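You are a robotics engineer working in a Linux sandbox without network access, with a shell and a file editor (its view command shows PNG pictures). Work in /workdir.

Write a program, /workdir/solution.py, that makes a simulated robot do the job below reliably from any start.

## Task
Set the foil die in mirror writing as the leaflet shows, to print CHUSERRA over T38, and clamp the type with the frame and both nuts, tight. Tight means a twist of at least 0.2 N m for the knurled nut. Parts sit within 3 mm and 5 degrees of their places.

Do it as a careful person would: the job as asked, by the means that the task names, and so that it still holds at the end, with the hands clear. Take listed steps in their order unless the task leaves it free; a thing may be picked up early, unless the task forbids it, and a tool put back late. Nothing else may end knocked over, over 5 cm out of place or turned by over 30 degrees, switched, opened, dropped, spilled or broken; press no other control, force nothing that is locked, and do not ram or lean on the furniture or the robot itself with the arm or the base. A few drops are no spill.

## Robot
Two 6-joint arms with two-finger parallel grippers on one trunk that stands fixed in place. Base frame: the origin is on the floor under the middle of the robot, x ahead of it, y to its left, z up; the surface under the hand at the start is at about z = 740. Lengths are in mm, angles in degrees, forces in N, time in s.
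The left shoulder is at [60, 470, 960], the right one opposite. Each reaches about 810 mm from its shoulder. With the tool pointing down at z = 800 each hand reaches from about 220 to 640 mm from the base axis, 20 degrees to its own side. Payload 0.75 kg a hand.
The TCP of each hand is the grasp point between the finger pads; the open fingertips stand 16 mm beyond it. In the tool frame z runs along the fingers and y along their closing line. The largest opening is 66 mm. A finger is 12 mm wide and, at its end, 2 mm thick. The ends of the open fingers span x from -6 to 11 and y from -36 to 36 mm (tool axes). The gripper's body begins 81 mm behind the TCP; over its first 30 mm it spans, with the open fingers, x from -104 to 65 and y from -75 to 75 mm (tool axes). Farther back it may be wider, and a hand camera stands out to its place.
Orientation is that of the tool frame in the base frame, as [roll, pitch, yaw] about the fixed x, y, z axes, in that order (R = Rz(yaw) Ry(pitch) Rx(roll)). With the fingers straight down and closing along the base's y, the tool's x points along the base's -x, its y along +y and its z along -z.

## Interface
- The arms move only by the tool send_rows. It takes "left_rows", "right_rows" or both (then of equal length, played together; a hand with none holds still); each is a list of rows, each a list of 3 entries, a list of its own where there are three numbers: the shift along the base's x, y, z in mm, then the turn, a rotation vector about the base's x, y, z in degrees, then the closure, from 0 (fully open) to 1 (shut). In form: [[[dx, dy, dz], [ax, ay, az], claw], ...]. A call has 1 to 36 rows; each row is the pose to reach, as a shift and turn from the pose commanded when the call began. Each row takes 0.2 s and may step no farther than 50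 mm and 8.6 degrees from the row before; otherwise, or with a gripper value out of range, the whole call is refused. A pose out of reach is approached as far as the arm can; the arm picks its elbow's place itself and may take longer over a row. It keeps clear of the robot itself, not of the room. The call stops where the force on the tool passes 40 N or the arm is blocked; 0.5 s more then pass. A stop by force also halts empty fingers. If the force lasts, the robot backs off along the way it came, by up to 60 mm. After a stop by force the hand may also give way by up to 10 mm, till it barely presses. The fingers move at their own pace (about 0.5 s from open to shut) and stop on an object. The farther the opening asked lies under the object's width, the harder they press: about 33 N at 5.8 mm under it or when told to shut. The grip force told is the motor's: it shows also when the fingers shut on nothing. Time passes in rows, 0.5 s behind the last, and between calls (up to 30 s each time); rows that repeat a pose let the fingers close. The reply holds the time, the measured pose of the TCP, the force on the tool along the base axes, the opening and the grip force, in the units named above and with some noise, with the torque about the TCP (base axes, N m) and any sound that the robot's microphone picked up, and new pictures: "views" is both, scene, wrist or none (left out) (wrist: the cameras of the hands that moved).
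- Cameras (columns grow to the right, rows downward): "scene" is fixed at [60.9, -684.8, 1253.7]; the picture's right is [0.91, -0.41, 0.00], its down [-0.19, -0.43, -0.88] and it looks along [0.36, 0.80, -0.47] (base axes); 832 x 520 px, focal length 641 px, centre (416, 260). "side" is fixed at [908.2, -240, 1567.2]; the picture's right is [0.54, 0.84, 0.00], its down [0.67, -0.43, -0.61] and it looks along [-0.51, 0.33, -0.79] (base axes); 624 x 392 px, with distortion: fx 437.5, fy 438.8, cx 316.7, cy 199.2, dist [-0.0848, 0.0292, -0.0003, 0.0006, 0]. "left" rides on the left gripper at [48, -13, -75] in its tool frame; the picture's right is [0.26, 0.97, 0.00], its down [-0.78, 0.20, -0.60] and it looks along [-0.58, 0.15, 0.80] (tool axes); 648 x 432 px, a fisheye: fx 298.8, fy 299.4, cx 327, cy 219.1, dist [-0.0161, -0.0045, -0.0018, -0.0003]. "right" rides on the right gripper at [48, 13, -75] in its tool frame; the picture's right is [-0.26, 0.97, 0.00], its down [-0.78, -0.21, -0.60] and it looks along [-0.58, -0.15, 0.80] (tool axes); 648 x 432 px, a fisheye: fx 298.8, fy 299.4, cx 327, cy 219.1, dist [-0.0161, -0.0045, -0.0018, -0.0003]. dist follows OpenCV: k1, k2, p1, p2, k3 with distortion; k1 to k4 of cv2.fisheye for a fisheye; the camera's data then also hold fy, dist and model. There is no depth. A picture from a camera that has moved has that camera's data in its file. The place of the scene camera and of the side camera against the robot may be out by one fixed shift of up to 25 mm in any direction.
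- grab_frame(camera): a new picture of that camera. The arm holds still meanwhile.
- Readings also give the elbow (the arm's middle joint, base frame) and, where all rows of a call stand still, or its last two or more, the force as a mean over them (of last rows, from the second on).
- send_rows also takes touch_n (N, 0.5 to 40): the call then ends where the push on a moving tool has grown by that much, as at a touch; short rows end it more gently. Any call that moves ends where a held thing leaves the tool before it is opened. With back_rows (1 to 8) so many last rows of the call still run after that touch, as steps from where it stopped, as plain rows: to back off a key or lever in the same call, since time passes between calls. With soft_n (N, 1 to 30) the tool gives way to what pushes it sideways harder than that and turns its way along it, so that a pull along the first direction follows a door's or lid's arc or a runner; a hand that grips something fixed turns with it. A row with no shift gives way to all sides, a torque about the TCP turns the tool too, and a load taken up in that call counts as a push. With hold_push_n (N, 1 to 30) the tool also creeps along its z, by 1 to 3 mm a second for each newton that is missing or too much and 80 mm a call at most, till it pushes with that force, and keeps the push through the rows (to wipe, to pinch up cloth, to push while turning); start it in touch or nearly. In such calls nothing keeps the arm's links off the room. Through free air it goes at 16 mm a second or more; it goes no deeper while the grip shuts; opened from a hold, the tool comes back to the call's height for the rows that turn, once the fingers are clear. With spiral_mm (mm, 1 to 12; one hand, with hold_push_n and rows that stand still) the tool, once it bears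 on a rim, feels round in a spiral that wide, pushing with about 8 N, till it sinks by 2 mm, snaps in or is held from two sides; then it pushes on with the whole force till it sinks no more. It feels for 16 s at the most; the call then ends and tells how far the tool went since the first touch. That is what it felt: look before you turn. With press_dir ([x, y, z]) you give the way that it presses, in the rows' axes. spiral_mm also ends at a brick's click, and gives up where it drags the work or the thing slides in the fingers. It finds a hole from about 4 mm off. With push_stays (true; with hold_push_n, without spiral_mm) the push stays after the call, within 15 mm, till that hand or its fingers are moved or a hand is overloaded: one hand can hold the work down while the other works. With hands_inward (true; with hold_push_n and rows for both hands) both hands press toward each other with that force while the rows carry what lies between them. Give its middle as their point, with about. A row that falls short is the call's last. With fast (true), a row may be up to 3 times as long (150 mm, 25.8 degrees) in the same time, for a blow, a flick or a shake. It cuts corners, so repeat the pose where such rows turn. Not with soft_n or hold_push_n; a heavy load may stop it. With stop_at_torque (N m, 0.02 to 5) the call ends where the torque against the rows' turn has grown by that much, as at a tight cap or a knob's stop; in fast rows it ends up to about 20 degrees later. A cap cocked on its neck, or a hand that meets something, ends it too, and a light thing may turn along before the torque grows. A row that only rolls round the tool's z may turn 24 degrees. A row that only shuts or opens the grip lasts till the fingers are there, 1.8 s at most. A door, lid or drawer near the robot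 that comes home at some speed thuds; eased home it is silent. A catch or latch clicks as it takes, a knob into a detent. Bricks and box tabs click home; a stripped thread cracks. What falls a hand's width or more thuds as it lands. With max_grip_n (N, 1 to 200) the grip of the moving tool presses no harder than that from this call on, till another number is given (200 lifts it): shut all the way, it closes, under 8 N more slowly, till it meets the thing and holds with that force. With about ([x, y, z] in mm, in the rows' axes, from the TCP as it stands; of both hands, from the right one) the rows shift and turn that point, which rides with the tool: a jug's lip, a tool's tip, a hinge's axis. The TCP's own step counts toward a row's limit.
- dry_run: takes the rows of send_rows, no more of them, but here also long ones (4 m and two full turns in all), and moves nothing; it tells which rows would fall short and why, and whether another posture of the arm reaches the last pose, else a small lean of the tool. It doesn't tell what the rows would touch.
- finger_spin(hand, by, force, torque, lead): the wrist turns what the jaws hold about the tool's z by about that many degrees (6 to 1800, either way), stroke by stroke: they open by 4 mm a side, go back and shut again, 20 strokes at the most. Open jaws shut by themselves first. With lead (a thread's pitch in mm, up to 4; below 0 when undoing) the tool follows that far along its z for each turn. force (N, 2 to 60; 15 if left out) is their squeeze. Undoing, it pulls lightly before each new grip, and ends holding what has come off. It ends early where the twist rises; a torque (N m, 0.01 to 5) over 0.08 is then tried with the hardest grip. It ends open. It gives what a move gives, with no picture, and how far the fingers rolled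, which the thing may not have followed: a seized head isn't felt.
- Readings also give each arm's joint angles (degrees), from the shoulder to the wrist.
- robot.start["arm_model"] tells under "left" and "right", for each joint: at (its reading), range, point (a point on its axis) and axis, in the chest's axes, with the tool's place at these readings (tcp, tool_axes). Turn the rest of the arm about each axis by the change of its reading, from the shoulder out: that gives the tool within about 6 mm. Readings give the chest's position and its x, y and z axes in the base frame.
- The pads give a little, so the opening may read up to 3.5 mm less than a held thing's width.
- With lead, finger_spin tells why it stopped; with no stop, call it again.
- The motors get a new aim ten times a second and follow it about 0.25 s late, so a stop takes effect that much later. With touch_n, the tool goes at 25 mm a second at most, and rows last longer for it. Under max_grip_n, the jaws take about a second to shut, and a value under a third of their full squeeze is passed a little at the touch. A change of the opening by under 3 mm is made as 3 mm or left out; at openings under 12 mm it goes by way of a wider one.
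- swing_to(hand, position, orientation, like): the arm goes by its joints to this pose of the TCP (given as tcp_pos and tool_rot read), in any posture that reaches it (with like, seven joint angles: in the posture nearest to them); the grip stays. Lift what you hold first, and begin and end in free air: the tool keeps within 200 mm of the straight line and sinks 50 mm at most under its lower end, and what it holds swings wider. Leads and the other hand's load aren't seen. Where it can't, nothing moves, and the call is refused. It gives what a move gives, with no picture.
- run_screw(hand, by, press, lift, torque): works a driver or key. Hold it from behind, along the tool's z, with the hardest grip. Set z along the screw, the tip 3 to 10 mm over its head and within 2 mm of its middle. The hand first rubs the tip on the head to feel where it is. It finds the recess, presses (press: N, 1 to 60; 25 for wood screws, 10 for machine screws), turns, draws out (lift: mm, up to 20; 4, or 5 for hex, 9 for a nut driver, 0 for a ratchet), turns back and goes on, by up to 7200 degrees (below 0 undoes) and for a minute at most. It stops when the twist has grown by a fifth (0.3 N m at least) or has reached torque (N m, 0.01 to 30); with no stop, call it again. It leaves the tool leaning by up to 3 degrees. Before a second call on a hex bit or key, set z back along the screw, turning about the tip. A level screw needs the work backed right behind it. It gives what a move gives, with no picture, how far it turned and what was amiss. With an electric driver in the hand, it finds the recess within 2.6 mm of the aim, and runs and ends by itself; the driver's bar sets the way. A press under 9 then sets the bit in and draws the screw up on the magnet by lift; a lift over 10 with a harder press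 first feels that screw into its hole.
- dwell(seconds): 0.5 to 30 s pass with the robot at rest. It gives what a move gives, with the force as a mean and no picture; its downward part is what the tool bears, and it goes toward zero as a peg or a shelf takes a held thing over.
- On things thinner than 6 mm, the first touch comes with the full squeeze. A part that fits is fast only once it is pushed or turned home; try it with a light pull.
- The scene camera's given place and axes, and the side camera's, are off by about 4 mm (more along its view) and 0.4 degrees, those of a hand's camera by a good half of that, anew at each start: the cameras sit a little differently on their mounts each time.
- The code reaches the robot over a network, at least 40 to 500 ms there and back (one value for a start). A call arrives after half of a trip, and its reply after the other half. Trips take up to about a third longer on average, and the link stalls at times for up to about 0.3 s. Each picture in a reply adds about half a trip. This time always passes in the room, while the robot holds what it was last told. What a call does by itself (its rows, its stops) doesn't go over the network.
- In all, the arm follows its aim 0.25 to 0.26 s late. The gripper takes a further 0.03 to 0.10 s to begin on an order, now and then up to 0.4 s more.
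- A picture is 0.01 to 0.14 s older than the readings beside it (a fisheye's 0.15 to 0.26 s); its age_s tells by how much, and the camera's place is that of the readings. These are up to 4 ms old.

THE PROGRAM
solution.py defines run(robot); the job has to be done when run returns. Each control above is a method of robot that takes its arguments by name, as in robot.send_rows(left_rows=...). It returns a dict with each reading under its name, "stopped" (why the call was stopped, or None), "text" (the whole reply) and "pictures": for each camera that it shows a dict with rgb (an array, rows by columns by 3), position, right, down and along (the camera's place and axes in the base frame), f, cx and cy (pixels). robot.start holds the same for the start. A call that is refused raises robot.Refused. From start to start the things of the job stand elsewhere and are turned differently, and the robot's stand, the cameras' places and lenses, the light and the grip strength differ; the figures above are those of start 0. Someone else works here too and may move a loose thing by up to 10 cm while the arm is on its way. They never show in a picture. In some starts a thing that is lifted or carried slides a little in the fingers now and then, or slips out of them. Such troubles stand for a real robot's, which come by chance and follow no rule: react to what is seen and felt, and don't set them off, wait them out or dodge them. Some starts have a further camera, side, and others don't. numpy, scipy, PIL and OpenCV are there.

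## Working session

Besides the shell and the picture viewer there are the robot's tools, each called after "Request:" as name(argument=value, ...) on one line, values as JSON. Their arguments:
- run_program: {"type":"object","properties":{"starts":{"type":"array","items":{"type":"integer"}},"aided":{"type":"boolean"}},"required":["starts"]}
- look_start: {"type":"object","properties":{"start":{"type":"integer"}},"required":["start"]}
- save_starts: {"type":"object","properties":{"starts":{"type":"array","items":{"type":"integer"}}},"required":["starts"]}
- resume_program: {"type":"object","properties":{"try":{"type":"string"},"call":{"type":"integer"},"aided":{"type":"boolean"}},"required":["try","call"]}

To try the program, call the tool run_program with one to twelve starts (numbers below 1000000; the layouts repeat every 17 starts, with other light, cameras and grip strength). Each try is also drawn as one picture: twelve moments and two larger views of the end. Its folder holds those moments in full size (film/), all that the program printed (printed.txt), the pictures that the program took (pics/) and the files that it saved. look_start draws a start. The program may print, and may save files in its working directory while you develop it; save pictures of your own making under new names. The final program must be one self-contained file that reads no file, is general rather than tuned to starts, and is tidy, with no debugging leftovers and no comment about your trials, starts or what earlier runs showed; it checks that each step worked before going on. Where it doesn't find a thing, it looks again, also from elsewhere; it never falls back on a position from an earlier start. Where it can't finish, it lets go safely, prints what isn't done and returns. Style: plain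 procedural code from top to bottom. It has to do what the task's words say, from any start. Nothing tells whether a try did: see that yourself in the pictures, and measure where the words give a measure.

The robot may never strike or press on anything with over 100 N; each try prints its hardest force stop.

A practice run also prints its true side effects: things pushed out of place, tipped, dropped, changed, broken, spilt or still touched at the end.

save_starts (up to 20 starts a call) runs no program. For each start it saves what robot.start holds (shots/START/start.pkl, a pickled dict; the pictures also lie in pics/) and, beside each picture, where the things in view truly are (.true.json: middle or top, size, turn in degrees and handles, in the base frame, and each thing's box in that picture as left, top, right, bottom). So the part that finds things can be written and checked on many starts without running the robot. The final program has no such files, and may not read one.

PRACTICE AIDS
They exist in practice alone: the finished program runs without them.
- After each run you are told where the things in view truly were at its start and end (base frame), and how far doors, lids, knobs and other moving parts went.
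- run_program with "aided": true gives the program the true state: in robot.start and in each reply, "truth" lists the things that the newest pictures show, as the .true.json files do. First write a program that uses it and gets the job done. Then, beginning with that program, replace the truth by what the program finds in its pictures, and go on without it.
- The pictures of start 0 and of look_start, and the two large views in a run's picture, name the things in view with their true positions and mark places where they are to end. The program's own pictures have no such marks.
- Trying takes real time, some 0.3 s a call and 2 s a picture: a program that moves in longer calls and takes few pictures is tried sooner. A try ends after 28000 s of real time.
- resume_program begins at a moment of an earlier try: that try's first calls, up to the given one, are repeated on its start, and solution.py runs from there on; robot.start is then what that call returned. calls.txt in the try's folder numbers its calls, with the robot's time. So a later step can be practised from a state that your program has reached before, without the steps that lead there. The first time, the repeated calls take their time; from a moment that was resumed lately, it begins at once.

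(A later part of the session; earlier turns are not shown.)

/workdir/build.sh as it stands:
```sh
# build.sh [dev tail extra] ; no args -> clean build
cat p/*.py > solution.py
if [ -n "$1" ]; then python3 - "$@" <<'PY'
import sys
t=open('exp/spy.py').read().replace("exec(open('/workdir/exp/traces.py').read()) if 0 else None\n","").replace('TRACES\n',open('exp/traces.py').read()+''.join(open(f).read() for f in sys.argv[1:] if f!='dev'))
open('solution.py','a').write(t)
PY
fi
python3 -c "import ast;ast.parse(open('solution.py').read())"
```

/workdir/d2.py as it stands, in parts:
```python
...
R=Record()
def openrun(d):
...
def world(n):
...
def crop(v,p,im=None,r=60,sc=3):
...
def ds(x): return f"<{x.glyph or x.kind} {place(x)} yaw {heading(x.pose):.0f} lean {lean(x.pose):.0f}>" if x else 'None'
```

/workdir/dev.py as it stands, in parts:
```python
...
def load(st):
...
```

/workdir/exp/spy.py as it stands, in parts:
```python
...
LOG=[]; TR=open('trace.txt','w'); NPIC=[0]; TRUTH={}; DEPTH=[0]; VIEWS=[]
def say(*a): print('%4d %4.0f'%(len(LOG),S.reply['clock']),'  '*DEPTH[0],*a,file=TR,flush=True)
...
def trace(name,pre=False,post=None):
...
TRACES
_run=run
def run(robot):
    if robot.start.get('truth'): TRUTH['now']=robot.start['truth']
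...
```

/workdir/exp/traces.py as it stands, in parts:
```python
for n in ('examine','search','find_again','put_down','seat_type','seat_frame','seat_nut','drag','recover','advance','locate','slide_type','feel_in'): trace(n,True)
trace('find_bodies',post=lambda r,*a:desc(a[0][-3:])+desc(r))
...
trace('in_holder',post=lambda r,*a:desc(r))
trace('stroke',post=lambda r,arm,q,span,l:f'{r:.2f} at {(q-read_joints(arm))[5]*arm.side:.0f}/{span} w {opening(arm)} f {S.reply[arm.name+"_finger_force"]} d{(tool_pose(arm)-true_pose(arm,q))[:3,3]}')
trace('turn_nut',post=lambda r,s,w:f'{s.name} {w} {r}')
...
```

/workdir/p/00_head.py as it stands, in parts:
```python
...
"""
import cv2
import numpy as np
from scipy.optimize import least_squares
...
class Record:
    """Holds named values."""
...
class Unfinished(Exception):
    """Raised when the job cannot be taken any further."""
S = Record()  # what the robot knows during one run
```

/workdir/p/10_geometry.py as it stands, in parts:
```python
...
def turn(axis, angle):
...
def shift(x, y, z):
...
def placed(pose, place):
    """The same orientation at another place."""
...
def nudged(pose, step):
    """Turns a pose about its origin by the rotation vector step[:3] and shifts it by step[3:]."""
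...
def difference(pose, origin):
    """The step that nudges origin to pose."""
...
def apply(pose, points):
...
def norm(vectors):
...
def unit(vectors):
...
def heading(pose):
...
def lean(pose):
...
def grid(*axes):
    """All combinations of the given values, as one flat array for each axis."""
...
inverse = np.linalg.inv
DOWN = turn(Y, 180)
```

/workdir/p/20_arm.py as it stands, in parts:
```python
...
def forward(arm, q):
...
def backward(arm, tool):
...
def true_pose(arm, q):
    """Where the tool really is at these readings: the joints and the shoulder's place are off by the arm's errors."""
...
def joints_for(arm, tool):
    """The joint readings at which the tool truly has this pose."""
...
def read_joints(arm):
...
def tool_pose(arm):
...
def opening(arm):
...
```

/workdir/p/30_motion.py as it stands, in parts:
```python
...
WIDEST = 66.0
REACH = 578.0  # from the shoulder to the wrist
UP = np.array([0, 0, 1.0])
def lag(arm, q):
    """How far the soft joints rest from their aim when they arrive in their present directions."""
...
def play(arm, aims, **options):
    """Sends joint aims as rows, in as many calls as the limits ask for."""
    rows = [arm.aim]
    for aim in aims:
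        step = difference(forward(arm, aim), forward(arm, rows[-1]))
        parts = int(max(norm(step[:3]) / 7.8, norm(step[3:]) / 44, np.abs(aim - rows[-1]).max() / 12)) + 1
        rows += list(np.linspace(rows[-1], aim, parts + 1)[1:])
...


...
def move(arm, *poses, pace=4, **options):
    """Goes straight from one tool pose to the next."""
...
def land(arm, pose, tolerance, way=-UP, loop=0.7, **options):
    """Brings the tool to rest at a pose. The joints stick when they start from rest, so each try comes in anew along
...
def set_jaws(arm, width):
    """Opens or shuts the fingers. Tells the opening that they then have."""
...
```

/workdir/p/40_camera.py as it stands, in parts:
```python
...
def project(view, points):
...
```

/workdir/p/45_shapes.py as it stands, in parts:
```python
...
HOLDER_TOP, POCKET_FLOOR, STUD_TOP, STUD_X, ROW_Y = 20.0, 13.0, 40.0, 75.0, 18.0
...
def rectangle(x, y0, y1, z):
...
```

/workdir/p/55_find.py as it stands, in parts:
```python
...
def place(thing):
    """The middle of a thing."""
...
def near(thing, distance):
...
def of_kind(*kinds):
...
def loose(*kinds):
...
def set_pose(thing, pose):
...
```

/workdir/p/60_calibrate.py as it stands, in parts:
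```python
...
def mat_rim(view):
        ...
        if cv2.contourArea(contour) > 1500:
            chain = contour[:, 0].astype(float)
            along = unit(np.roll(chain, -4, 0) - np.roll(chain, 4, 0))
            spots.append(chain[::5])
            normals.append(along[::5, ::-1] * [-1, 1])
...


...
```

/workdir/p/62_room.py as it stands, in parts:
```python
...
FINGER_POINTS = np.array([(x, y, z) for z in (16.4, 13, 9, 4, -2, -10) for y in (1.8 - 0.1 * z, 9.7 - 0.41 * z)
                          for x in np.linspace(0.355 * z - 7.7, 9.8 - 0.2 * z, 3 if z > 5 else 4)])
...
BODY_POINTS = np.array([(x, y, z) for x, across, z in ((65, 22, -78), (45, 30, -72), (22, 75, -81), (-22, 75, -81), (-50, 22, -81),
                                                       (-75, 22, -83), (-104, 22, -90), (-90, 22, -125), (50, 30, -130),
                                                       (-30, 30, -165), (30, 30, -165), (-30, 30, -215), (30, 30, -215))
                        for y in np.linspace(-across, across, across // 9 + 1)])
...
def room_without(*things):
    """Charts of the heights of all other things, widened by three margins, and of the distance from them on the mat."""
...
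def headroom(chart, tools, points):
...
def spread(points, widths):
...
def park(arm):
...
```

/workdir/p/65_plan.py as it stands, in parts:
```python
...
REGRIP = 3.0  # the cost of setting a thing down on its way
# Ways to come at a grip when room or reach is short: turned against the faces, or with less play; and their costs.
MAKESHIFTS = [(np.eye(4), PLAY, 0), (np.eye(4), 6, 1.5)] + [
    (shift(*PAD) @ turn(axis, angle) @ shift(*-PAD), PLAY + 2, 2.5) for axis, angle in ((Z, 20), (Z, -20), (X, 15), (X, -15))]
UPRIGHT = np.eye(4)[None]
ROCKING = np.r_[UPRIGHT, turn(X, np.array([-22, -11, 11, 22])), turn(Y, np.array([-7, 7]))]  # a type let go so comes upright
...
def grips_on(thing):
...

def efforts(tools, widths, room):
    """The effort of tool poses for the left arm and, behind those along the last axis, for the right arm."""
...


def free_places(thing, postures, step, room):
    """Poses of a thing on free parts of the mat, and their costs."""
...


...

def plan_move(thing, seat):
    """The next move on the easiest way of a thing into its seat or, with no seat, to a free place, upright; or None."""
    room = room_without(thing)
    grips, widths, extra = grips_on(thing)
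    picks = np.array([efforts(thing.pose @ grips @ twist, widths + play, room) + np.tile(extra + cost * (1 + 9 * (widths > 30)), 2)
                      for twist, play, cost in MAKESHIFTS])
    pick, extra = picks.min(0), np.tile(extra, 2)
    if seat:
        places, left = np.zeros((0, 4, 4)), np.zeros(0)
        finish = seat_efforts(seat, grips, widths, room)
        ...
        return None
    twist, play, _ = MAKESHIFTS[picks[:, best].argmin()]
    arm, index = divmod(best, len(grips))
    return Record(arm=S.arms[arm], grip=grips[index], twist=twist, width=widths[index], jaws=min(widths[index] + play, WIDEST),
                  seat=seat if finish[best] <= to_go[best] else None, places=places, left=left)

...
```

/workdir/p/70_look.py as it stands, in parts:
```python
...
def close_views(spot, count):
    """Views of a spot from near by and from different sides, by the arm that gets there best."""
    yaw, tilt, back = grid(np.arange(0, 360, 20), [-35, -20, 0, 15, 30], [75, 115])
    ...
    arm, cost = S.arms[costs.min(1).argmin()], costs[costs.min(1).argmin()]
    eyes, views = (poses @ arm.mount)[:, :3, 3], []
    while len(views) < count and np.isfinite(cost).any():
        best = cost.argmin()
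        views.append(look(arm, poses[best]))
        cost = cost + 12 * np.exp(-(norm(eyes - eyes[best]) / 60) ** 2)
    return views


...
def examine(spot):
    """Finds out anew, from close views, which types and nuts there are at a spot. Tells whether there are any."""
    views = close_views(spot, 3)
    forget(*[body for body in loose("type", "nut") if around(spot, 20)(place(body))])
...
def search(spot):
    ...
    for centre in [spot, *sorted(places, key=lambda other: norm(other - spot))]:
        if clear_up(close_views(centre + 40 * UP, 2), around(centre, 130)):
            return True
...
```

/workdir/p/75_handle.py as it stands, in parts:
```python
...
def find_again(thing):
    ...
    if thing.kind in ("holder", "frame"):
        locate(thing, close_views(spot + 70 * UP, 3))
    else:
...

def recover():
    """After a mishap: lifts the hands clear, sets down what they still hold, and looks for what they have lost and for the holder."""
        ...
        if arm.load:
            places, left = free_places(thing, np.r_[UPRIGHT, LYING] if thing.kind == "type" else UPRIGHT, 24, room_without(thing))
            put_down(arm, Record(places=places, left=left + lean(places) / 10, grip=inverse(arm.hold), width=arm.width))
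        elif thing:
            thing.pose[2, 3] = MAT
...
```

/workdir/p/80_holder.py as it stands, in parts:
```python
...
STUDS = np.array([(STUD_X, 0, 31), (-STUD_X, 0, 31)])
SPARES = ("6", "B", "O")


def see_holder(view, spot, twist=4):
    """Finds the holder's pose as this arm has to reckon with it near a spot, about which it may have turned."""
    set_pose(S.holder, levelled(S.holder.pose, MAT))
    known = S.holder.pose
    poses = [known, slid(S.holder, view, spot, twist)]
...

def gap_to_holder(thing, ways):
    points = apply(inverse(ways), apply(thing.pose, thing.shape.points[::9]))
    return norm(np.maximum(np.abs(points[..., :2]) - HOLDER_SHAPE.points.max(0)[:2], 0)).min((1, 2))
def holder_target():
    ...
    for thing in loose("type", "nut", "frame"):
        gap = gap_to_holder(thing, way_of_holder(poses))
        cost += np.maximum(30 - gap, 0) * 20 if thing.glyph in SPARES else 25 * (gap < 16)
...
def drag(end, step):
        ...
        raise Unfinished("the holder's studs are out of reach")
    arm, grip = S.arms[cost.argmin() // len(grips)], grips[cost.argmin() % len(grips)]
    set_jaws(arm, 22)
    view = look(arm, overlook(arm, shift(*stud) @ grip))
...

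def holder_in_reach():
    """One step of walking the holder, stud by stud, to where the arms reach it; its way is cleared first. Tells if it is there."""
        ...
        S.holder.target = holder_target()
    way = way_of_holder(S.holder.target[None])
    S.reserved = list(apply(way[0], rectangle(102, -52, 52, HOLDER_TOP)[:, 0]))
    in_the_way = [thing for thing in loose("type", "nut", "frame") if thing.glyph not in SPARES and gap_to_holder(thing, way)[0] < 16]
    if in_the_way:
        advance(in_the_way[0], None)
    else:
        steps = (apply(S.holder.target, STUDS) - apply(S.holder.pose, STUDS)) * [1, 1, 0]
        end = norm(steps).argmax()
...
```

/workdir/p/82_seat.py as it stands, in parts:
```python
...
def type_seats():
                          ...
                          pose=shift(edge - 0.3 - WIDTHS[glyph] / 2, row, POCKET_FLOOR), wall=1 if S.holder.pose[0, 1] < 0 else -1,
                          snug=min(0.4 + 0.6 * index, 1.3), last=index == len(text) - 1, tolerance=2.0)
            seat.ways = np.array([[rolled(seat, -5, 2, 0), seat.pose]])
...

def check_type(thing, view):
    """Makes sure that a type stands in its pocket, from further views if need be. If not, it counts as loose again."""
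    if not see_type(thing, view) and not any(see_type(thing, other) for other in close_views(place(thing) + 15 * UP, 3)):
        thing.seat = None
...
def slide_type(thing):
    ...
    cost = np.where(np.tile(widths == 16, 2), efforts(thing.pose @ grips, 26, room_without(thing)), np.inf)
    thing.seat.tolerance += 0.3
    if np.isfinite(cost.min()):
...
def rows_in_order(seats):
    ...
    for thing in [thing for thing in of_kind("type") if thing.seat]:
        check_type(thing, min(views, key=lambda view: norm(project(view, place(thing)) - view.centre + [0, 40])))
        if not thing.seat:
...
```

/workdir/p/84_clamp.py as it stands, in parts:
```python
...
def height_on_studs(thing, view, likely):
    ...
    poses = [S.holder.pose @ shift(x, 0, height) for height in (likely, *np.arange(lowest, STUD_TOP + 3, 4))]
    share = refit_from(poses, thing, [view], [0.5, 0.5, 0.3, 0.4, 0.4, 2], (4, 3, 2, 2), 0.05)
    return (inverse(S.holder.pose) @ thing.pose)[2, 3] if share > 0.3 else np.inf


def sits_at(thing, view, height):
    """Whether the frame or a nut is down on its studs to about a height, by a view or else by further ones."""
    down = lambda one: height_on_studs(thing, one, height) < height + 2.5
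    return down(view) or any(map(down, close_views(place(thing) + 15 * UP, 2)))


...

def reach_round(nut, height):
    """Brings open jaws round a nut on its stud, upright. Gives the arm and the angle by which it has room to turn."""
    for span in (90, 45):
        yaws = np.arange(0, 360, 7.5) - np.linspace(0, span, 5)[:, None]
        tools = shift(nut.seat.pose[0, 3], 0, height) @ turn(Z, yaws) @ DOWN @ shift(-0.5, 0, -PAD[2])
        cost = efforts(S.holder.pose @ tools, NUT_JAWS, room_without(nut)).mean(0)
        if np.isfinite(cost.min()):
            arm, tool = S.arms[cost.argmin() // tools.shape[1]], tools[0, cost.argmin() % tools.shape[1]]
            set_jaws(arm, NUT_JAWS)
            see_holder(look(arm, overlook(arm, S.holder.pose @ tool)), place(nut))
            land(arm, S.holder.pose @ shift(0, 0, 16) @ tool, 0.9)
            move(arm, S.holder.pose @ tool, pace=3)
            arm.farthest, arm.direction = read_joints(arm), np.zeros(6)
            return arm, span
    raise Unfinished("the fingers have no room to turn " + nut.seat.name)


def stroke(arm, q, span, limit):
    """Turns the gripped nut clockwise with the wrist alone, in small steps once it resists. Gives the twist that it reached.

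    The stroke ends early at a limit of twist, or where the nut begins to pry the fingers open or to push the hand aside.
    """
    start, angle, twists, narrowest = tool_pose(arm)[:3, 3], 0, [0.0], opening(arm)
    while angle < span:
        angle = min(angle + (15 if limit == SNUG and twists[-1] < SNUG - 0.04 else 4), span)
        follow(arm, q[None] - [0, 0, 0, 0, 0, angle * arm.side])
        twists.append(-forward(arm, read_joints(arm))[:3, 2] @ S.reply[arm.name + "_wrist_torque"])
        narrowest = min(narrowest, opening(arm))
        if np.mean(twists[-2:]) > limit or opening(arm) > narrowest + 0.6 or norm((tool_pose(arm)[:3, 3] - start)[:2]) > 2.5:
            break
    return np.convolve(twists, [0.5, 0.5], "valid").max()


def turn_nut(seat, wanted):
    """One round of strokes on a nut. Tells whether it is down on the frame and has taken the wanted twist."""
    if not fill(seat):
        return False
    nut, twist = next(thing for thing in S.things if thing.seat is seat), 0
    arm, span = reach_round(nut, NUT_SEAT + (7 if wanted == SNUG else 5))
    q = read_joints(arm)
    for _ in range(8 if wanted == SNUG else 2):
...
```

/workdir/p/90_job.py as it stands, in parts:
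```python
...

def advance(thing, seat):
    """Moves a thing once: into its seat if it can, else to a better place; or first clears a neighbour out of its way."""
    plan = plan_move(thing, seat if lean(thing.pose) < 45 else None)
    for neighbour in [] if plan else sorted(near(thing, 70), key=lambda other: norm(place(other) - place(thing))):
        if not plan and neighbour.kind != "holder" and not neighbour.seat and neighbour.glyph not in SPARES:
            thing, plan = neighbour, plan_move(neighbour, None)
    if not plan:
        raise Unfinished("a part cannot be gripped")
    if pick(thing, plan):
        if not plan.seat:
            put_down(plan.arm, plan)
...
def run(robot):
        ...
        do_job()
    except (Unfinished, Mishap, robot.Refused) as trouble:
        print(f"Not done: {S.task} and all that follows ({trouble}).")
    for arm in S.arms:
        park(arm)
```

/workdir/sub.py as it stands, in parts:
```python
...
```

```bash
cd /workdir && cat > t.py <<'EOF'
from d2 import *
v=openrun('022_start5'); arm=S.arms[0]
print(arm.bias, S.arms[1].bias)
st=pickle.load(open('runs/022_start5/state_157.pkl','rb')); aim=st.arms[0].aim; print(st.arms[0].bias, st.arms[0].astray)
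P=forward(arm,aim)
for i in range(157,262):
    k,kw,r=R.LOG[i]
    if k=='swing_to': P=shift(*kw['position']); P[:3,:3]=Rotation.from_euler('xyz',kw['orientation'],degrees=True).as_matrix()
    else: row=kw['left_rows'][-1]; P=nudged(P,np.r_[row[1],row[0]])
    S.reply=r; q=read_joints(arm)
    if i<168 or 230<i<250: print(i,len(kw.get('left_rows',[])),q,'read-aim',q-backward(arm,P),r['left_tcp_pos'],r['left_grip_width'])
EOF
python3 t.py; grep -n "land" runs/022_start5/trace.txt | sed -E 's/ +/ /g' | awk '$2>157 && $2<345' | cut -c1-80
```

```text
[[ 0.01  0.   -0.07 -0.02 -0.3  -0.1 ]
 [ 0.06 -0.04  0.22  0.03  0.29  0.09]] [[-0.09  0.   -0.22 -0.14  0.24  0.44]
 [ 0.37  0.39 -0.65 -0.2   0.    0.06]]
197: 165 1974 land -> miss [-0.8 0.7 -1.6] (12s)
207: 237 2106 land -> miss [-0.7 1.1 -2. ] (13s)
212: 249 2141 land -> miss [ 0.5 -0.1 -0.3] (12s)
219: 291 2226 land -> miss [ 0.9 -1.3 2.1] (13s)
227: 341 2314 land -> miss [-0.4 0.3 -0.3] (5s)Traceback (most recent call last):
  File "/workdir/t.py", line 4, in <module>
    st=pickle.load(open('runs/022_start5/state_157.pkl','rb')); aim=st.arms[0].aim; print(st.arms[0].bias, st.arms[0].astray)
```

```bash
cd /workdir && cat >> d2.py <<'EOF'
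import types as _t; _t.Record=Record
def state(f): return pickle.load(open(f,'rb'))
EOF
sed -i "s/pickle.load(open('runs\/022_start5\/state_157.pkl','rb'))/state('runs\/022_start5\/state_157.pkl')/" t.py; python3 t.py
```

```text
[[ 0.01  0.   -0.07 -0.02 -0.3  -0.1 ]
 [ 0.06 -0.04  0.22  0.03  0.29  0.09]] [[-0.09  0.   -0.22 -0.14  0.24  0.44]
 [ 0.37  0.39 -0.65 -0.2   0.    0.06]]
[[-0.09  0.   -0.07 -0.18 -0.05 -0.05]
 [ 0.01  0.05  0.11 -0.1   0.29 -0.15]] True
157 0 [39.77 28.11 92.83  0.68 47.37 -4.79] read-aim [-0.01  0.07 -0.05 -0.19 -0.13  0.14] [436.8, 154.1, 846.7] 33.3
158 25 [ 53.91  49.58  53.29  -0.78  76.08 130.29] read-aim [-0.08  0.53  0.59  0.12 -0.16 -0.12] [393.9, 16.5, 842.7] 33.3
159 16 [ 54.64  52.81  52.5   -0.96  73.63 131.31] read-aim [-0.03  0.35 -0.14 -0.02  0.22  0.07] [391.3, 8.6, 815.0] 33.3
160 15 [ 54.51  52.86  52.82  -1.13  73.68 131.22] read-aim [-0.09  0.38 -0.02 -0.21  0.32  0.2 ] [391.8, 11.2, 812.9] 33.3
161 15 [ 54.5   53.3   52.57  -0.64  73.88 130.88] read-aim [-0.11  0.82 -0.28  0.16  0.59  0.03] [390.2, 10.8, 809.8] 33.3
162 15 [ 54.55  52.54  52.94  -0.88  73.53 130.99] read-aim [-0.08  0.34 -0.07  0.1   0.44  0.11] [391.2, 9.9, 815.4] 33.3
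163 15 [ 54.53  52.57  53.1   -1.01  73.05 131.01] read-aim [-0.09  0.19  0.16  0.   -0.06  0.17] [392.2, 9.6, 814.3] 33.3
164 15 [ 54.58  52.93  52.99  -0.99  73.58 130.75] read-aim [-0.04  0.39  0.2  -0.02  0.17 -0.05] [390.5, 11.1, 811.3] 33.3
165 9 [ 54.57  53.91  54.2   -0.98  71.1  130.68] read-aim [-0.02  0.12  0.86 -0.04 -0.35 -0.23] [390.4, 11.2, 795.6] 33.3
166 2 [ 54.56  53.91  54.22  -0.83  71.1  130.73] read-aim [-0.1   1.6   0.46 -0.02 -0.11 -0.  ] [390.0, 11.0, 795.5] 33.3
167 2 [ 54.54  53.9   54.21  -0.74  70.91 130.67] read-aim [-0.12  1.58  0.45  0.07 -0.29 -0.06] [390.4, 10.4, 795.7] 23.3
231 16 [ 54.65  52.6   52.94  -0.66  73.55 130.33] read-aim [ 0.08  0.38 -0.29  0.12  0.39 -0.14] [389.7, 9.1, 814.8] 33.3
232 15 [ 54.66  52.87  53.5   -0.83  73.78 130.59] read-aim [0.1  0.66 0.02 0.12 0.76 0.02] [387.6, 12.8, 809.3] 33.3
233 15 [ 54.66  52.43  53.17  -0.77  73.07 130.38] read-aim [ 0.12  0.4  -0.24  0.25  0.32 -0.14] [390.5, 8.4, 815.4] 33.3
234 15 [ 54.53  52.69  52.86  -0.97  73.67 130.4 ] read-aim [ 0.02  0.57 -0.67  0.16  0.77 -0.18] [391.3, 10.5, 814.4] 33.3
235 15 [ 54.58  52.79  53.48  -0.86  73.38 130.32] read-aim [ 0.01  0.75 -0.35  0.26  0.69 -0.32] [389.3, 11.9, 810.2] 33.3
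236 15 [ 54.66  52.68  53.56  -1.07  73.32 130.66] read-aim [ 0.06  0.77 -0.21  0.1   0.68 -0.08] [389.3, 11.8, 810.9] 33.3
237 9 [ 54.65  53.34  54.45  -1.07  70.71 130.69] read-aim [0.07 0.2  0.15 0.02 0.01 0.05] [391.0, 9.5, 800.0] 33.3
238 2 [ 54.67  53.5   53.79  -1.11  70.71 130.72] read-aim [-0.08  1.75 -0.21  0.12  0.41 -0.02] [392.6, 7.1, 801.8] 33.3
239 2 [ 55.22  53.5   53.8   -0.48  70.32 130.69] read-aim [ 0.46  1.75 -0.2   0.74  0.03 -0.06] [387.2, 1.7, 801.8] 19.4
240 2 [ 54.93  53.52  53.38  -0.94  70.97 130.63] read-aim [ 0.17  1.76 -0.62  0.28  0.68 -0.12] [390.7, 4.4, 803.7] 33.3
241 16 [ 54.43  49.15  53.8   -1.01  75.26 130.18] read-aim [ 0.2   3.25 -0.25  0.06 -0.16  0.3 ] [391.1, 12.8, 844.3] 33.3
242 3 [ 54.24  49.61  53.74  -1.08  76.48 130.18] read-aim [ 0.32  0.88 -0.17  0.01  0.25  0.16] [390.0, 18.1, 840.0] 33.3
243 16 [ 54.54  52.44  53.16  -0.78  73.06 130.66] read-aim [-0.01  0.4  -0.11  0.3   0.25 -0.03] [391.5, 9.1, 815.3] 33.3
244 15 [ 54.64  52.42  53.37  -1.1   73.13 130.75] read-aim [ 0.07  0.19  0.21  0.07  0.07 -0.01] [390.8, 10.1, 814.4] 33.3
245 15 [ 54.38  52.65  53.48  -0.92  73.44 130.43] read-aim [-0.17  0.22  0.54  0.14  0.17 -0.35] [391.2, 13.1, 811.6] 33.3
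246 15 [ 54.82  53.23  52.19  -1.06  74.01 131.  ] read-aim [ 0.15  0.73 -0.45  0.    0.71  0.01] [389.7, 8.5, 812.4] 33.3
247 15 [ 54.62  52.3   53.37  -0.8   73.14 130.95] read-aim [0.09 0.08 0.33 0.18 0.15 0.09] [390.3, 9.4, 815.6] 33.3
248 15 [ 54.55  52.82  52.94  -0.89  73.4  130.8 ] read-aim [0.04 0.32 0.13 0.17 0.2  0.04] [391.1, 10.1, 812.7] 33.3
249 9 [ 54.53  53.99  53.97  -0.89  71.06 130.82] read-aim [-0.    0.23  0.49  0.19 -0.24  0.07] [391.1, 10.3, 796.0] 33.3
```

```bash
cd /workdir && python3 - <<'EOF'
from sub import sub
sub('00','import cv2\n','from itertools import chain\n\nimport cv2\n')
sub('60','chain = contour','path = contour','np.roll(chain, -4, 0) - np.roll(chain, 4, 0)','np.roll(path, -4, 0) - np.roll(path, 4, 0)','chain[::5]','path[::5]')
sub('30','''    rows = [arm.aim]
''','''    rows, haste = [arm.aim], 3 if options.get("fast") else 1
''','np.abs(aim - rows[-1]).max() / 12)) + 1','np.abs(aim - rows[-1]).max() / 12) / haste) + 1')
sub('70','''    """Views of a spot from near by and from different sides, by the arm that gets there best."""''',
'''    """Takes views of a spot one by one, from near by and from different sides, by the arm that gets there best."""''',
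'''    eyes, views = (poses @ arm.mount)[:, :3, 3], []
    while len(views) < count and np.isfinite(cost).any():
        best = cost.argmin()
        views.append(look(arm, poses[best]))
        cost = cost + 12 * np.exp(-(norm(eyes - eyes[best]) / 60) ** 2)
    return views
''','''    eyes = (poses @ arm.mount)[:, :3, 3]
    for _ in range(count if np.isfinite(cost).any() else 0):
        best = cost.argmin()
        yield look(arm, poses[best])
        cost = cost + 12 * np.exp(-(norm(eyes - eyes[best]) / 60) ** 2)
''','views = close_views(spot, 3)','views = list(close_views(spot, 3))','clear_up(close_views(centre + 40 * UP, 2), ','clear_up(list(close_views(centre + 40 * UP, 2)), ')
sub('75','locate(thing, close_views(spot + 70 * UP, 3))','locate(thing, list(close_views(spot + 70 * UP, 3)))')
sub('82','''def check_type(thing, view):''','''def check_type(thing, *views):''',
'''    if not see_type(thing, view) and not any(see_type(thing, other) for other in close_views(place(thing) + 15 * UP, 3)):''',
'''    if not any(see_type(thing, view) for view in chain(views, close_views(place(thing) + 15 * UP, 3))):''',
'''        check_type(thing, min(views, key=lambda view: norm(project(view, place(thing)) - view.centre + [0, 40])))''',
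'''        check_type(thing, *sorted(views, key=lambda view: norm(view.pose[:3, 3] - place(thing))))''','tolerance=2.0','tolerance=2.2','tolerance += 0.3','tolerance += 0.2')
s=open('p/84_clamp.py').read()
s=s[:s.index('def reach_round')]+'''def reach_round(nut, height):
    """Brings open jaws round a nut on its stud, upright. Gives the arm and the angle by which it has room to turn."""
    for span in (90, 45):
        yaws = np.arange(0, 360, 7.5) - np.linspace(0, span, 5)[:, None]
        tools = shift(nut.seat.pose[0, 3], 0, height) @ turn(Z, yaws) @ DOWN @ shift(-0.5, 0, -PAD[2])
        cost = efforts(S.holder.pose @ tools, NUT_JAWS, room_without(nut)).mean(0)
        if np.isfinite(cost.min()):
            arm, tool = S.arms[cost.argmin() // tools.shape[1]], tools[0, cost.argmin() % tools.shape[1]]
            set_jaws(arm, NUT_JAWS)
            see_holder(look(arm, overlook(arm, S.holder.pose @ tool)), place(nut))
            land(arm, S.holder.pose @ shift(0, 0, 16) @ tool, 2)
            move(arm, S.holder.pose @ tool, pace=3)
            return arm, span
    raise Unfinished("the fingers have no room to turn a nut")


def stroke(arm, span, limit):
    """Turns the gripped nut clockwise with the wrist alone, in small steps once it resists. Gives the twist that it reached.

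    The stroke ends early at a limit of twist, or where the nut begins to pry the fingers open or to push the hand aside.
    """
    start, rest, angle, twists, narrowest = tool_pose(arm)[:3, 3], arm.aim, 0, [0.0], opening(arm)
    while angle < span:
        angle = min(angle + (22.5 if limit == SNUG and twists[-1] < SNUG - 0.04 else 4), span)
        play(arm, [rest - [0, 0, 0, 0, 0, angle * arm.side]], fast=True)
        twists.append(-forward(arm, read_joints(arm))[:3, 2] @ S.reply[arm.name + "_wrist_torque"])
        narrowest = min(narrowest, opening(arm))
        if np.mean(twists[-2:]) > limit or opening(arm) > narrowest + 0.6 or norm((tool_pose(arm)[:3, 3] - start)[:2]) > 2.5:
            break
    return np.convolve(twists, [0.5, 0.5], "valid").max()


def turn_nut(seat, wanted):
    """One round of strokes on a nut. Tells whether it is down on the frame and has taken the wanted twist.

    Turning lets the other joints creep, so the shoulder is eased off its friction and all aims counter the drift.
    """
    if not fill(seat):
        return False
    nut = next(thing for thing in S.things if thing.seat is seat)
    arm, span = reach_round(nut, NUT_SEAT + (7 if wanted == SNUG else 5))
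    q, centre, arm.direction[1] = joints_for(arm, arm.goal), arm.goal[:3, 3], 0
    rest = q - lag(arm, q)
    for _ in range(14 if wanted == SNUG else 2):
        play(arm, [rest] * 2, fast=True)
        gripped = abs(set_jaws(arm, 0) + 0.9 - NUT_WIDTH) < 2.8
        twist = stroke(arm, span, SNUG if wanted == SNUG else UTMOST) if gripped else 0
        set_jaws(arm, NUT_JAWS)
        arm.goal = tool_pose(arm)
        if not gripped or twist > wanted or norm(arm.goal[:3, 3] - centre) > 4:
            break
        rest = rest - (read_joints(arm) - q) * [0.4, 0.4, 0.4, 0.4, 0.4, 0]
    view = let_go(arm, NUT_JAWS)
    if not gripped and not sits_at(nut, view, THREAD_START):
        nut.seat = None
        find_again(nut)
    return twist > wanted and sits_at(nut, view, NUT_SEAT)


'''
open('p/84_clamp.py','w').write(s)
sub('84','''[0.5, 0.5, 0.3, 0.4, 0.4, 2], (4, 3, 2, 2), 0.05)
    return (inverse(S.holder.pose) @ thing.pose)[2, 3] if share > 0.3 else np.inf
''','''[0.3, 0.3, 0.3, 0.3, 0.3, 3], (4, 3, 2, 2), 0.05)
    return (inverse(S.holder.pose) @ thing.pose)[2, 3] if share > 0.5 else np.inf
''','''    down = lambda one: height_on_studs(thing, one, height) < height + 2.5
    return down(view) or any(map(down, close_views(place(thing) + 15 * UP, 2)))
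''','''    return any(height_on_studs(thing, one, height) < height + 3.5 for one in chain([view], close_views(place(thing) + 15 * UP, 3)))
''')
sub('exp/traces.py',"""lambda r,arm,q,span,l:f'{r:.2f} at {(q-read_joints(arm))[5]*arm.side:.0f}/{span} w {opening(arm)} f {S.reply[arm.name+"_finger_force"]} d{(tool_pose(arm)-true_pose(arm,q))[:3,3]}')""",
"""lambda r,arm,span,l:f'{r:.2f} q5 {read_joints(arm)[5]:.0f}/{span} w {opening(arm)} f {S.reply[arm.name+"_finger_force"]} at {(inverse(S.holder.pose)@tool_pose(arm)@shift(0,0,14))[:3,3]}')""")
EOF
bash build.sh dev
```

```text
(no output)
```

```bash
cd /workdir && ls shots | tr '\n' ' '; cat > t.py <<'EOF'
from d2 import *
for run in ('015_start2','015_start3'):
    v=openrun(run); n=len(R.V)-1; world(n); print(run,n,'mat',S.mat.pose[:2,3],heading(S.mat.pose))
    for t in S.things: print('  ',ds(t))
    os.system(f'tail -4 runs/{run}/trace.txt | cut -c1-200')
v=openrun('015_start3'); world(len(R.V)-1); p=np.array([584,-19,750.])
vs=sorted([i for i in range(len(R.V))],key=lambda i:norm(R.V[i]['pose'][:3,3]-p))[:4]
a=np.hstack([crop(v[i],p,r=90,sc=2) for i in vs])
v=openrun('015_start2'); world(len(R.V)-1); p=np.array([675,303,750.])
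vs=sorted([i for i in range(len(R.V))],key=lambda i:norm(R.V[i]['pose'][:3,3]-p))[:4]
b=np.hstack([crop(v[i],p,r=180,sc=1) for i in vs])
cv2.imwrite('v/a.png',np.vstack([a,b]))
EOF
python3 t.py
```

```text
0 1 10 11 12 13 14 15 16 2 3 4 5 6 7 8 9   41  150    find_bodies -> [v31 v32 v33][<type [403.9 157.2 746.8] yaw 174.0 lean 90 |R d[-0.1 -1.8 -0.2] yaw -169 tilt 90>] 
  41  150  examine [556.1 363.5 757.2]
  45  172    find_bodies -> [v34 v35 v36][<S [556.  363.9 757.4] yaw 15.0 lean 21 |S d[ 1.  -2.1  0.4] yaw 15 tilt 21>] 
  45  172  holder_target raises Unfinished('no place where the holder is in reach')
  34  106  find_bodies -> [v25 v26 v27][<nut [366.3 141.2 753. ] yaw 0.8 lean 0 |nut d[ 0.3  0.2 -0. ] yaw 175 tilt 0> <type [585.2 -18.6 746.9] yaw 20.7 lean 90 |S d[1.2 0.4 0.9] yaw 3 tilt 90> <H [5
  34  106  examine [584.2 -18.7 746.9]
  39  148    find_bodies -> [v28 v29 v30][<type [584.3 -18.5 747. ] yaw 18.6 lean 90 |S d[0.3 0.5 1. ] yaw 3 tilt 90>] 
  39  148  holder_target raises Unfinished('no place where the holder is in reach')
015_start2 36 mat [542.04  27.83] -0.018068519779598963
   <holder [580.17  18.58 748.  ] yaw 71 lean 0>
   <frame [675.53 302.62 746.2 ] yaw -89 lean 10>
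   <H [435.59  -0.23 761.06] yaw -16 lean 0>
   <6 [ 522.15 -116.69  761.02] yaw -93 lean 0>
   <U [ 528.47 -228.54  760.97] yaw 9 lean 0>
   <C [ 450.88 -161.59  760.99] yaw -15 lean 0>
   <A [ 616.91 -253.23  761.04] yaw 44 lean 0>
   <nut [ 497.64 -187.82  752.95] yaw -16 lean 0>
   <R [484.66 148.62 761.04] yaw 169 lean 0>
   <E [481.8   -3.3  761.06] yaw -17 lean 0>
   <nut [ 563.19 -121.36  753.01] yaw 28 lean 0>
   <B [456.7  219.32 760.98] yaw -90 lean 0>
   <T [ 494.07 -236.85  761.01] yaw 103 lean 0>
   <S [556.12 363.54 757.25] yaw 15 lean 20>
   <O [521.85 266.63 760.97] yaw -91 lean 0>
   <3 [445.68 287.83 760.99] yaw 46 lean 0>
   <type [ 492.08 -315.94  746.75] yaw 13 lean 90>
   <type [404.89 157.33 746.81] yaw 174 lean 90>
015_start3 30 mat [442.88  30.48] 0.0504526177024453
   <holder [396.83  65.57 748.  ] yaw -4 lean 0>
   <frame [529.74 303.55 748.03] yaw -87 lean 1>
   <nut [366.28 141.2  752.98] yaw 1 lean 0>
   <type [584.19 -18.67 746.92] yaw 21 lean 90>
   <H [528.04  79.46 761.  ] yaw -93 lean 0>
   <U [344.87 -35.47 760.9 ] yaw -124 lean 0>
   <R [400.23 -16.52 760.96] yaw 67 lean 0>
   <nut [445.18 -16.39 753.05] yaw 0 lean 0>
   <O [422.27 269.67 761.  ] yaw -88 lean 0>
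   <T [532.56 -68.   760.97] yaw -84 lean 0>
   <E [ 484.06 -102.2   760.96] yaw -123 lean 0>
   <A [ 499.12 -174.69  761.06] yaw -119 lean 0>
   <B [357.38 221.84 761.03] yaw -91 lean 0>
   <8 [527.82 -13.19 761.11] yaw 60 lean 0>
   <6 [ 422.72 -114.4   761.  ] yaw -92 lean 0>
   <C [ 440.54 -242.52  761.01] yaw 179 lean 0>
   <R [ 427.09 -288.89  761.03] yaw -61 lean 0>
   <3 [434.64 311.76 761.02] yaw 130 lean 0>
```

View /workdir/v/a.png

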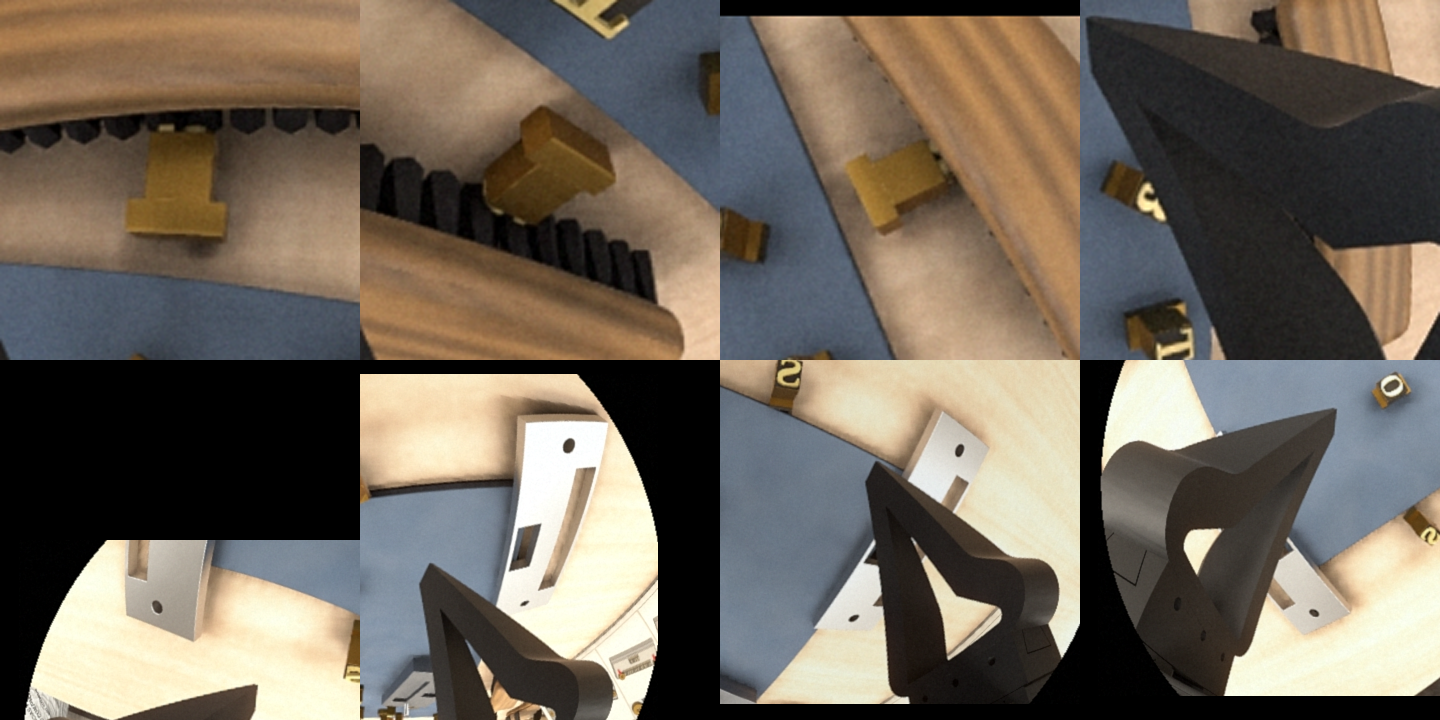

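```bash
cd /workdir && python3 - <<'EOF'
from sub import sub
sub('65','''# Ways to come at a grip when room or reach is short: turned against the faces, or with less play; and their costs.
MAKESHIFTS = [(np.eye(4), PLAY, 0), (np.eye(4), 6, 1.5)] + [
    (shift(*PAD) @ turn(axis, angle) @ shift(*-PAD), PLAY + 2, 2.5) for axis, angle in ((Z, 20), (Z, -20), (X, 15), (X, -15))]
''','''# Ways to come at a grip when room or reach is short: spun or canted against the faces, or with less play; and their costs.
MAKESHIFTS = ([(0, 0, PLAY, 0), (0, 0, 6, 1.5)] + [(spin, 0, PLAY + 2, abs(spin) / 8) for spin in (-22, -11, 11, 22)]
              + [(0, cant, PLAY + 2, 2.5) for cant in (-15, 15)])
''','''def efforts(tools, widths, room):''','''def askew(tools, spin, cant):
    """Tool poses turned about the pads: spun about the upright, then canted about the tool's x."""
    pads = tools @ shift(*PAD)
    return placed(turn(Z, spin) @ pads, pads[..., :3, 3]) @ turn(X, cant) @ shift(*-PAD)


def efforts(tools, widths, room):''',
'''def free_places(''','''def easiest(costs, choices):
    """The arm and the choice with the lowest of some efforts."""
    arm, index = divmod(costs.argmin(), len(choices))
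    return S.arms[arm], choices[index]


def free_places(''',
'''def plan_move(thing, seat):
    """The next move on the easiest way of a thing into its seat or, with no seat, to a free place, upright; or None."""
    room = room_without(thing)
    grips, widths, extra = grips_on(thing)
    picks = np.array([efforts(thing.pose @ grips @ twist, widths + play, room) + np.tile(extra + cost * (1 + 9 * (widths > 30)), 2)
                      for twist, play, cost in MAKESHIFTS])
    pick, extra = picks.min(0), np.tile(extra, 2)
    if seat:
''','''def plan_move(thing, seat, without=()):
    """The next move on the easiest way of a thing into its seat or, with no seat, to a free place, upright; or None."""
    room, seat = room_without(thing, *without), seat if lean(thing.pose) < 45 else None
    grips, widths, extra = grips_on(thing)
    picks = np.array([efforts(askew(thing.pose @ grips, spin, cant), widths + play, room) + np.tile(extra + cost * (widths / 16) ** 2, 2)
                      for spin, cant, play, cost in MAKESHIFTS])
    pick, extra = picks.min(0), np.tile(extra, 2)
    if np.isinf(pick.min()):
        return None
    if seat:
''','''    twist, play, _ = MAKESHIFTS[picks[:, best].argmin()]
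    arm, index = divmod(best, len(grips))
    return Record(arm=S.arms[arm], grip=grips[index], twist=twist, width=widths[index], jaws=min(widths[index] + play, WIDEST),
''','''    spin, cant, play, _ = MAKESHIFTS[picks[:, best].argmin()]
    arm, index = easiest(pick + to_go, range(len(grips)))
    twist = inverse(thing.pose @ grips[index]) @ askew(thing.pose @ grips[index], spin, cant)
    return Record(arm=arm, grip=grips[index], twist=twist, width=widths[index], jaws=min(widths[index] + play, WIDEST),
''')
sub('80','''def gap_to_holder(thing, ways):
''','''def gap_to_plate(thing, ways):
    """How near the holder, or the somewhat smaller frame, comes to a thing on each of some ways."""
''','gap = gap_to_holder(thing, way_of_holder(poses))','gap = gap_to_plate(thing, way_of_holder(poses))',
'''    arm, grip = S.arms[cost.argmin() // len(grips)], grips[cost.argmin() % len(grips)]
''','''    arm, grip = easiest(cost, grips)
''',
'''def holder_in_reach():''','''def way_is_clear(plate, way):
    """Tells whether a plate can slide through some poses. If not, it moves one thing out of their way."""
    S.reserved = list(apply(way, rectangle(102, -52, 52, HOLDER_TOP)[:, 0]))
    in_the_way = [thing for thing in movable() if thing is not plate and gap_to_plate(thing, way[None])[0] < 16]
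    if in_the_way:
        advance(in_the_way[0], None)
    return not in_the_way


def rake_frame():
    """Draws the frame towards an arm, with the shut fingers in the higher of its windows."""
    yaw, tilt = grid(np.arange(0, 360, 15), np.arange(-40, 41, 5))
    window = lambda: max(apply(S.frame.pose, np.array([(0, ROW_Y, 4), (0, -ROW_Y, 4)])), key=lambda spot: spot[2])
    hooks = turn(Z, yaw) @ DOWN @ turn(Y, tilt) @ shift(0, 0, -FINGER_POINTS[:, 2].max())
    cost = efforts(shift(*window()) @ hooks, 0, room_without(S.frame))
    if np.isinf(cost.min()):
        raise Unfinished("the frame is out of reach")
    arm, hook = easiest(cost, hooks)
    step = 35 * unit((arm.shoulder - window()) * [1, 1, 0])
    if way_is_clear(S.frame, shift(*step)[None] @ S.frame.pose):
        set_jaws(arm, WIDEST)
        if still_there(S.frame, look(arm, overlook(arm, shift(*window()) @ hook))):
            set_jaws(arm, 0)
            land(arm, shift(*window() + 15 * UP) @ hook, 1.2)
            move(arm, shift(*window() - 3 * UP) @ hook, pace=3)
            set_pose(S.frame, shift(*pull(arm, step, 6)) @ S.frame.pose)
            move(arm, shift(0, 0, 40) @ arm.goal)
            set_jaws(arm, WIDEST)
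        find_again(S.frame)


def holder_in_reach():''',
'''    way = way_of_holder(S.holder.target[None])
    S.reserved = list(apply(way[0], rectangle(102, -52, 52, HOLDER_TOP)[:, 0]))
    in_the_way = [thing for thing in loose("type", "nut", "frame") if thing.glyph not in SPARES and gap_to_holder(thing, way)[0] < 16]
    if in_the_way:
        advance(in_the_way[0], None)
    else:
''','''    if way_is_clear(S.holder, way_of_holder(S.holder.target[None])[0]):
''','''SPARES = ("6", "B", "O")

''','''SPARES = ("6", "B", "O")


def movable():
    return [thing for thing in loose("type", "nut", "frame") if thing.glyph not in SPARES]

''')
sub('82','''        arm, grip = S.arms[cost.argmin() // len(grips)], grips[cost.argmin() % len(grips)]
''','''        arm, grip = easiest(cost, grips)
''')
sub('84','''            arm, tool = S.arms[cost.argmin() // tools.shape[1]], tools[0, cost.argmin() % tools.shape[1]]
''','''            arm, tool = easiest(cost, tools[0])
''')
sub('90','''def advance(thing, seat):
    """Moves a thing once: into its seat if it can, else to a better place; or first clears a neighbour out of its way."""
    plan = plan_move(thing, seat if lean(thing.pose) < 45 else None)
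    for neighbour in [] if plan else sorted(near(thing, 70), key=lambda other: norm(place(other) - place(thing))):
        if not plan and neighbour.kind != "holder" and not neighbour.seat and neighbour.glyph not in SPARES:
            thing, plan = neighbour, plan_move(neighbour, None)
    if not plan:
        raise Unfinished("a part cannot be gripped")
    if pick(thing, plan):
''','''def plan_clearing(thing, seat):
    """A neighbour that keeps the hand from a thing, and the plan to move it aside; or no plan."""
    neighbours = sorted((other for other in movable() if other in near(thing, 200)), key=lambda other: norm(place(other) - place(thing)))
    for count, neighbour in enumerate(neighbours, 1):
        wanted = plan_move(thing, seat, neighbours[:count])
        if wanted:
            S.reserved = S.reserved + [apply(thing.pose @ wanted.grip @ wanted.twist, np.r_[BODY_POINTS, spread(FINGER_POINTS, WIDEST)])]
            plan = plan_move(neighbour, None)
            if plan:
                return neighbour, plan
    return thing, None


def advance(thing, seat):
    """Moves a thing once: into its seat if it can, else to a better place; or first clears a neighbour out of its way."""
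    plan = plan_move(thing, seat)
    if not plan:
        thing, plan = plan_clearing(thing, seat)
    if not plan and thing is S.frame:
        rake_frame()
    elif not plan:
        raise Unfinished("a part cannot be gripped")
    elif pick(thing, plan):
''')
sub('exp/traces.py',"'feel_in')","'feel_in','rake_frame','plan_clearing')")
EOF
cat > t.py <<'EOF'
from d2 import *
def pd(x): return x and f"plan({x.arm.name} w{x.width} j{x.jaws} th{180-lean(x.grip):.0f} tw{norm(difference(x.twist,np.eye(4))[:3]):.0f} {'SEAT' if x.seat else 'put'})"
for run in sys.argv[1:]:
    v=openrun(run); n=next(i for i,d in enumerate(R.V) if len(d['things'])>10) if run not in('015_start2','015_start3') else len(R.V)-1
    world(n); S.frame=of_kind('frame')[0]; print(run,n,'reach %.0f'%stud_reach(S.holder.pose),ds(S.holder))
    if stud_reach(S.holder.pose)>REACH-4:
        T=holder_target(); print(' target',T[:2,3],heading(T),'%.0f'%stud_reach(T),'way',[t.glyph or t.kind for t in movable() if gap_to_plate(t,way_of_holder(T[None]))[0]<16])
    for t in movable():
        if standing(t) and t.kind!='frame': continue
        t0=time.time(); p=plan_move(t,None); S.reserved=[]
        if not p:
            o,p2=plan_clearing(t,None); print('   clearing',ds(o),pd(p2))
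        print('  ',ds(t),pd(p),'%.0fs'%(time.time()-t0))
EOF
python3 t.py 015_start2 015_start3
```

```text
015_start2 36 reach 664 <holder [580.17  18.58 748.  ] yaw 71 lean 0>
 target [450.17  18.58] 80.58246102283165 559 way ['H', 'E']
   clearing <frame [675.53 302.62 746.2 ] yaw -89 lean 10> None
   <frame [675.53 302.62 746.2 ] yaw -89 lean 10> None 0s
   <S [556.12 363.54 757.25] yaw 15 lean 20> plan(left w12 j22.0 th10 tw0 put) 1s
   <type [ 492.08 -315.94  746.75] yaw 13 lean 90> plan(right w16 j26.0 th50 tw0 put) 1s
   <type [404.89 157.33 746.81] yaw 174 lean 90> plan(left w16 j26.0 th50 tw0 put) 1s
015_start3 30 reach 578 <holder [396.83  65.57 748.  ] yaw -4 lean 0>
 target [426.83  85.57] 25.77606131498006 556 way ['H']
   <frame [529.74 303.55 748.03] yaw -87 lean 1> plan(left w60.0 j66.0 th0 tw0 put) 0s
   clearing <nut [445.18 -16.39 753.05] yaw 0 lean 0> plan(right w24.6 j34.6 th10 tw0 put)
   <type [584.19 -18.67 746.92] yaw 21 lean 90> None 7s
```

```bash
cd /workdir && python3 - <<'EOF'
from sub import sub
sub('00','from itertools import chain\n','from contextlib import suppress\nfrom itertools import chain\n')
sub('75','''def recover():''','''def set_aside(arm):
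    """Sets down whatever the hand holds, upright if it can."""
    if holding(arm):
        postures = np.r_[UPRIGHT, LYING] if arm.load.kind == "type" else UPRIGHT
        places, left = free_places(arm.load, postures, 24, room_without(arm.load))
        put_down(arm, Record(places=places, left=left + lean(places) / 10, grip=inverse(arm.hold), width=arm.width))


def lower_load(arm):
    """Lowers whatever the hand holds onto what lies under it, and lets go."""
    if holding(arm):
        gap = headroom(room_without(arm.load).tight, tool_pose(arm) @ arm.hold, arm.load.shape.points)
        move(arm, shift(0, 0, -gap) @ tool_pose(arm))
        let_go(arm, min(arm.width + PLAY, WIDEST))


def recover():''','''            places, left = free_places(thing, np.r_[UPRIGHT, LYING] if thing.kind == "type" else UPRIGHT, 24, room_without(thing))
            put_down(arm, Record(places=places, left=left + lean(places) / 10, grip=inverse(arm.hold), width=arm.width))
        elif thing:''','''            set_aside(arm)
        elif thing:''')
sub('90','''    except (Unfinished, Mishap, robot.Refused) as trouble:
        print(f"Not done: {S.task} and all that follows ({trouble}).")
    for arm in S.arms:
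        park(arm)
''','''    except Exception as trouble:
        print(f"Not done: {S.task} and all that follows ({trouble}).")
    for step in (set_aside, lower_load, park):
        for arm in S.arms:
            with suppress(Mishap, Unfinished, robot.Refused):
                step(arm)
''')
sub('exp/spy.py','''_run=run
''','''_dj=do_job
def do_job():
    try: _dj(); say('DONE')
    except Exception: say(traceback.format_exc()[-1500:]); raise
_run=run
''')
EOF
bash build.sh dev
```

```text
(no output)
```

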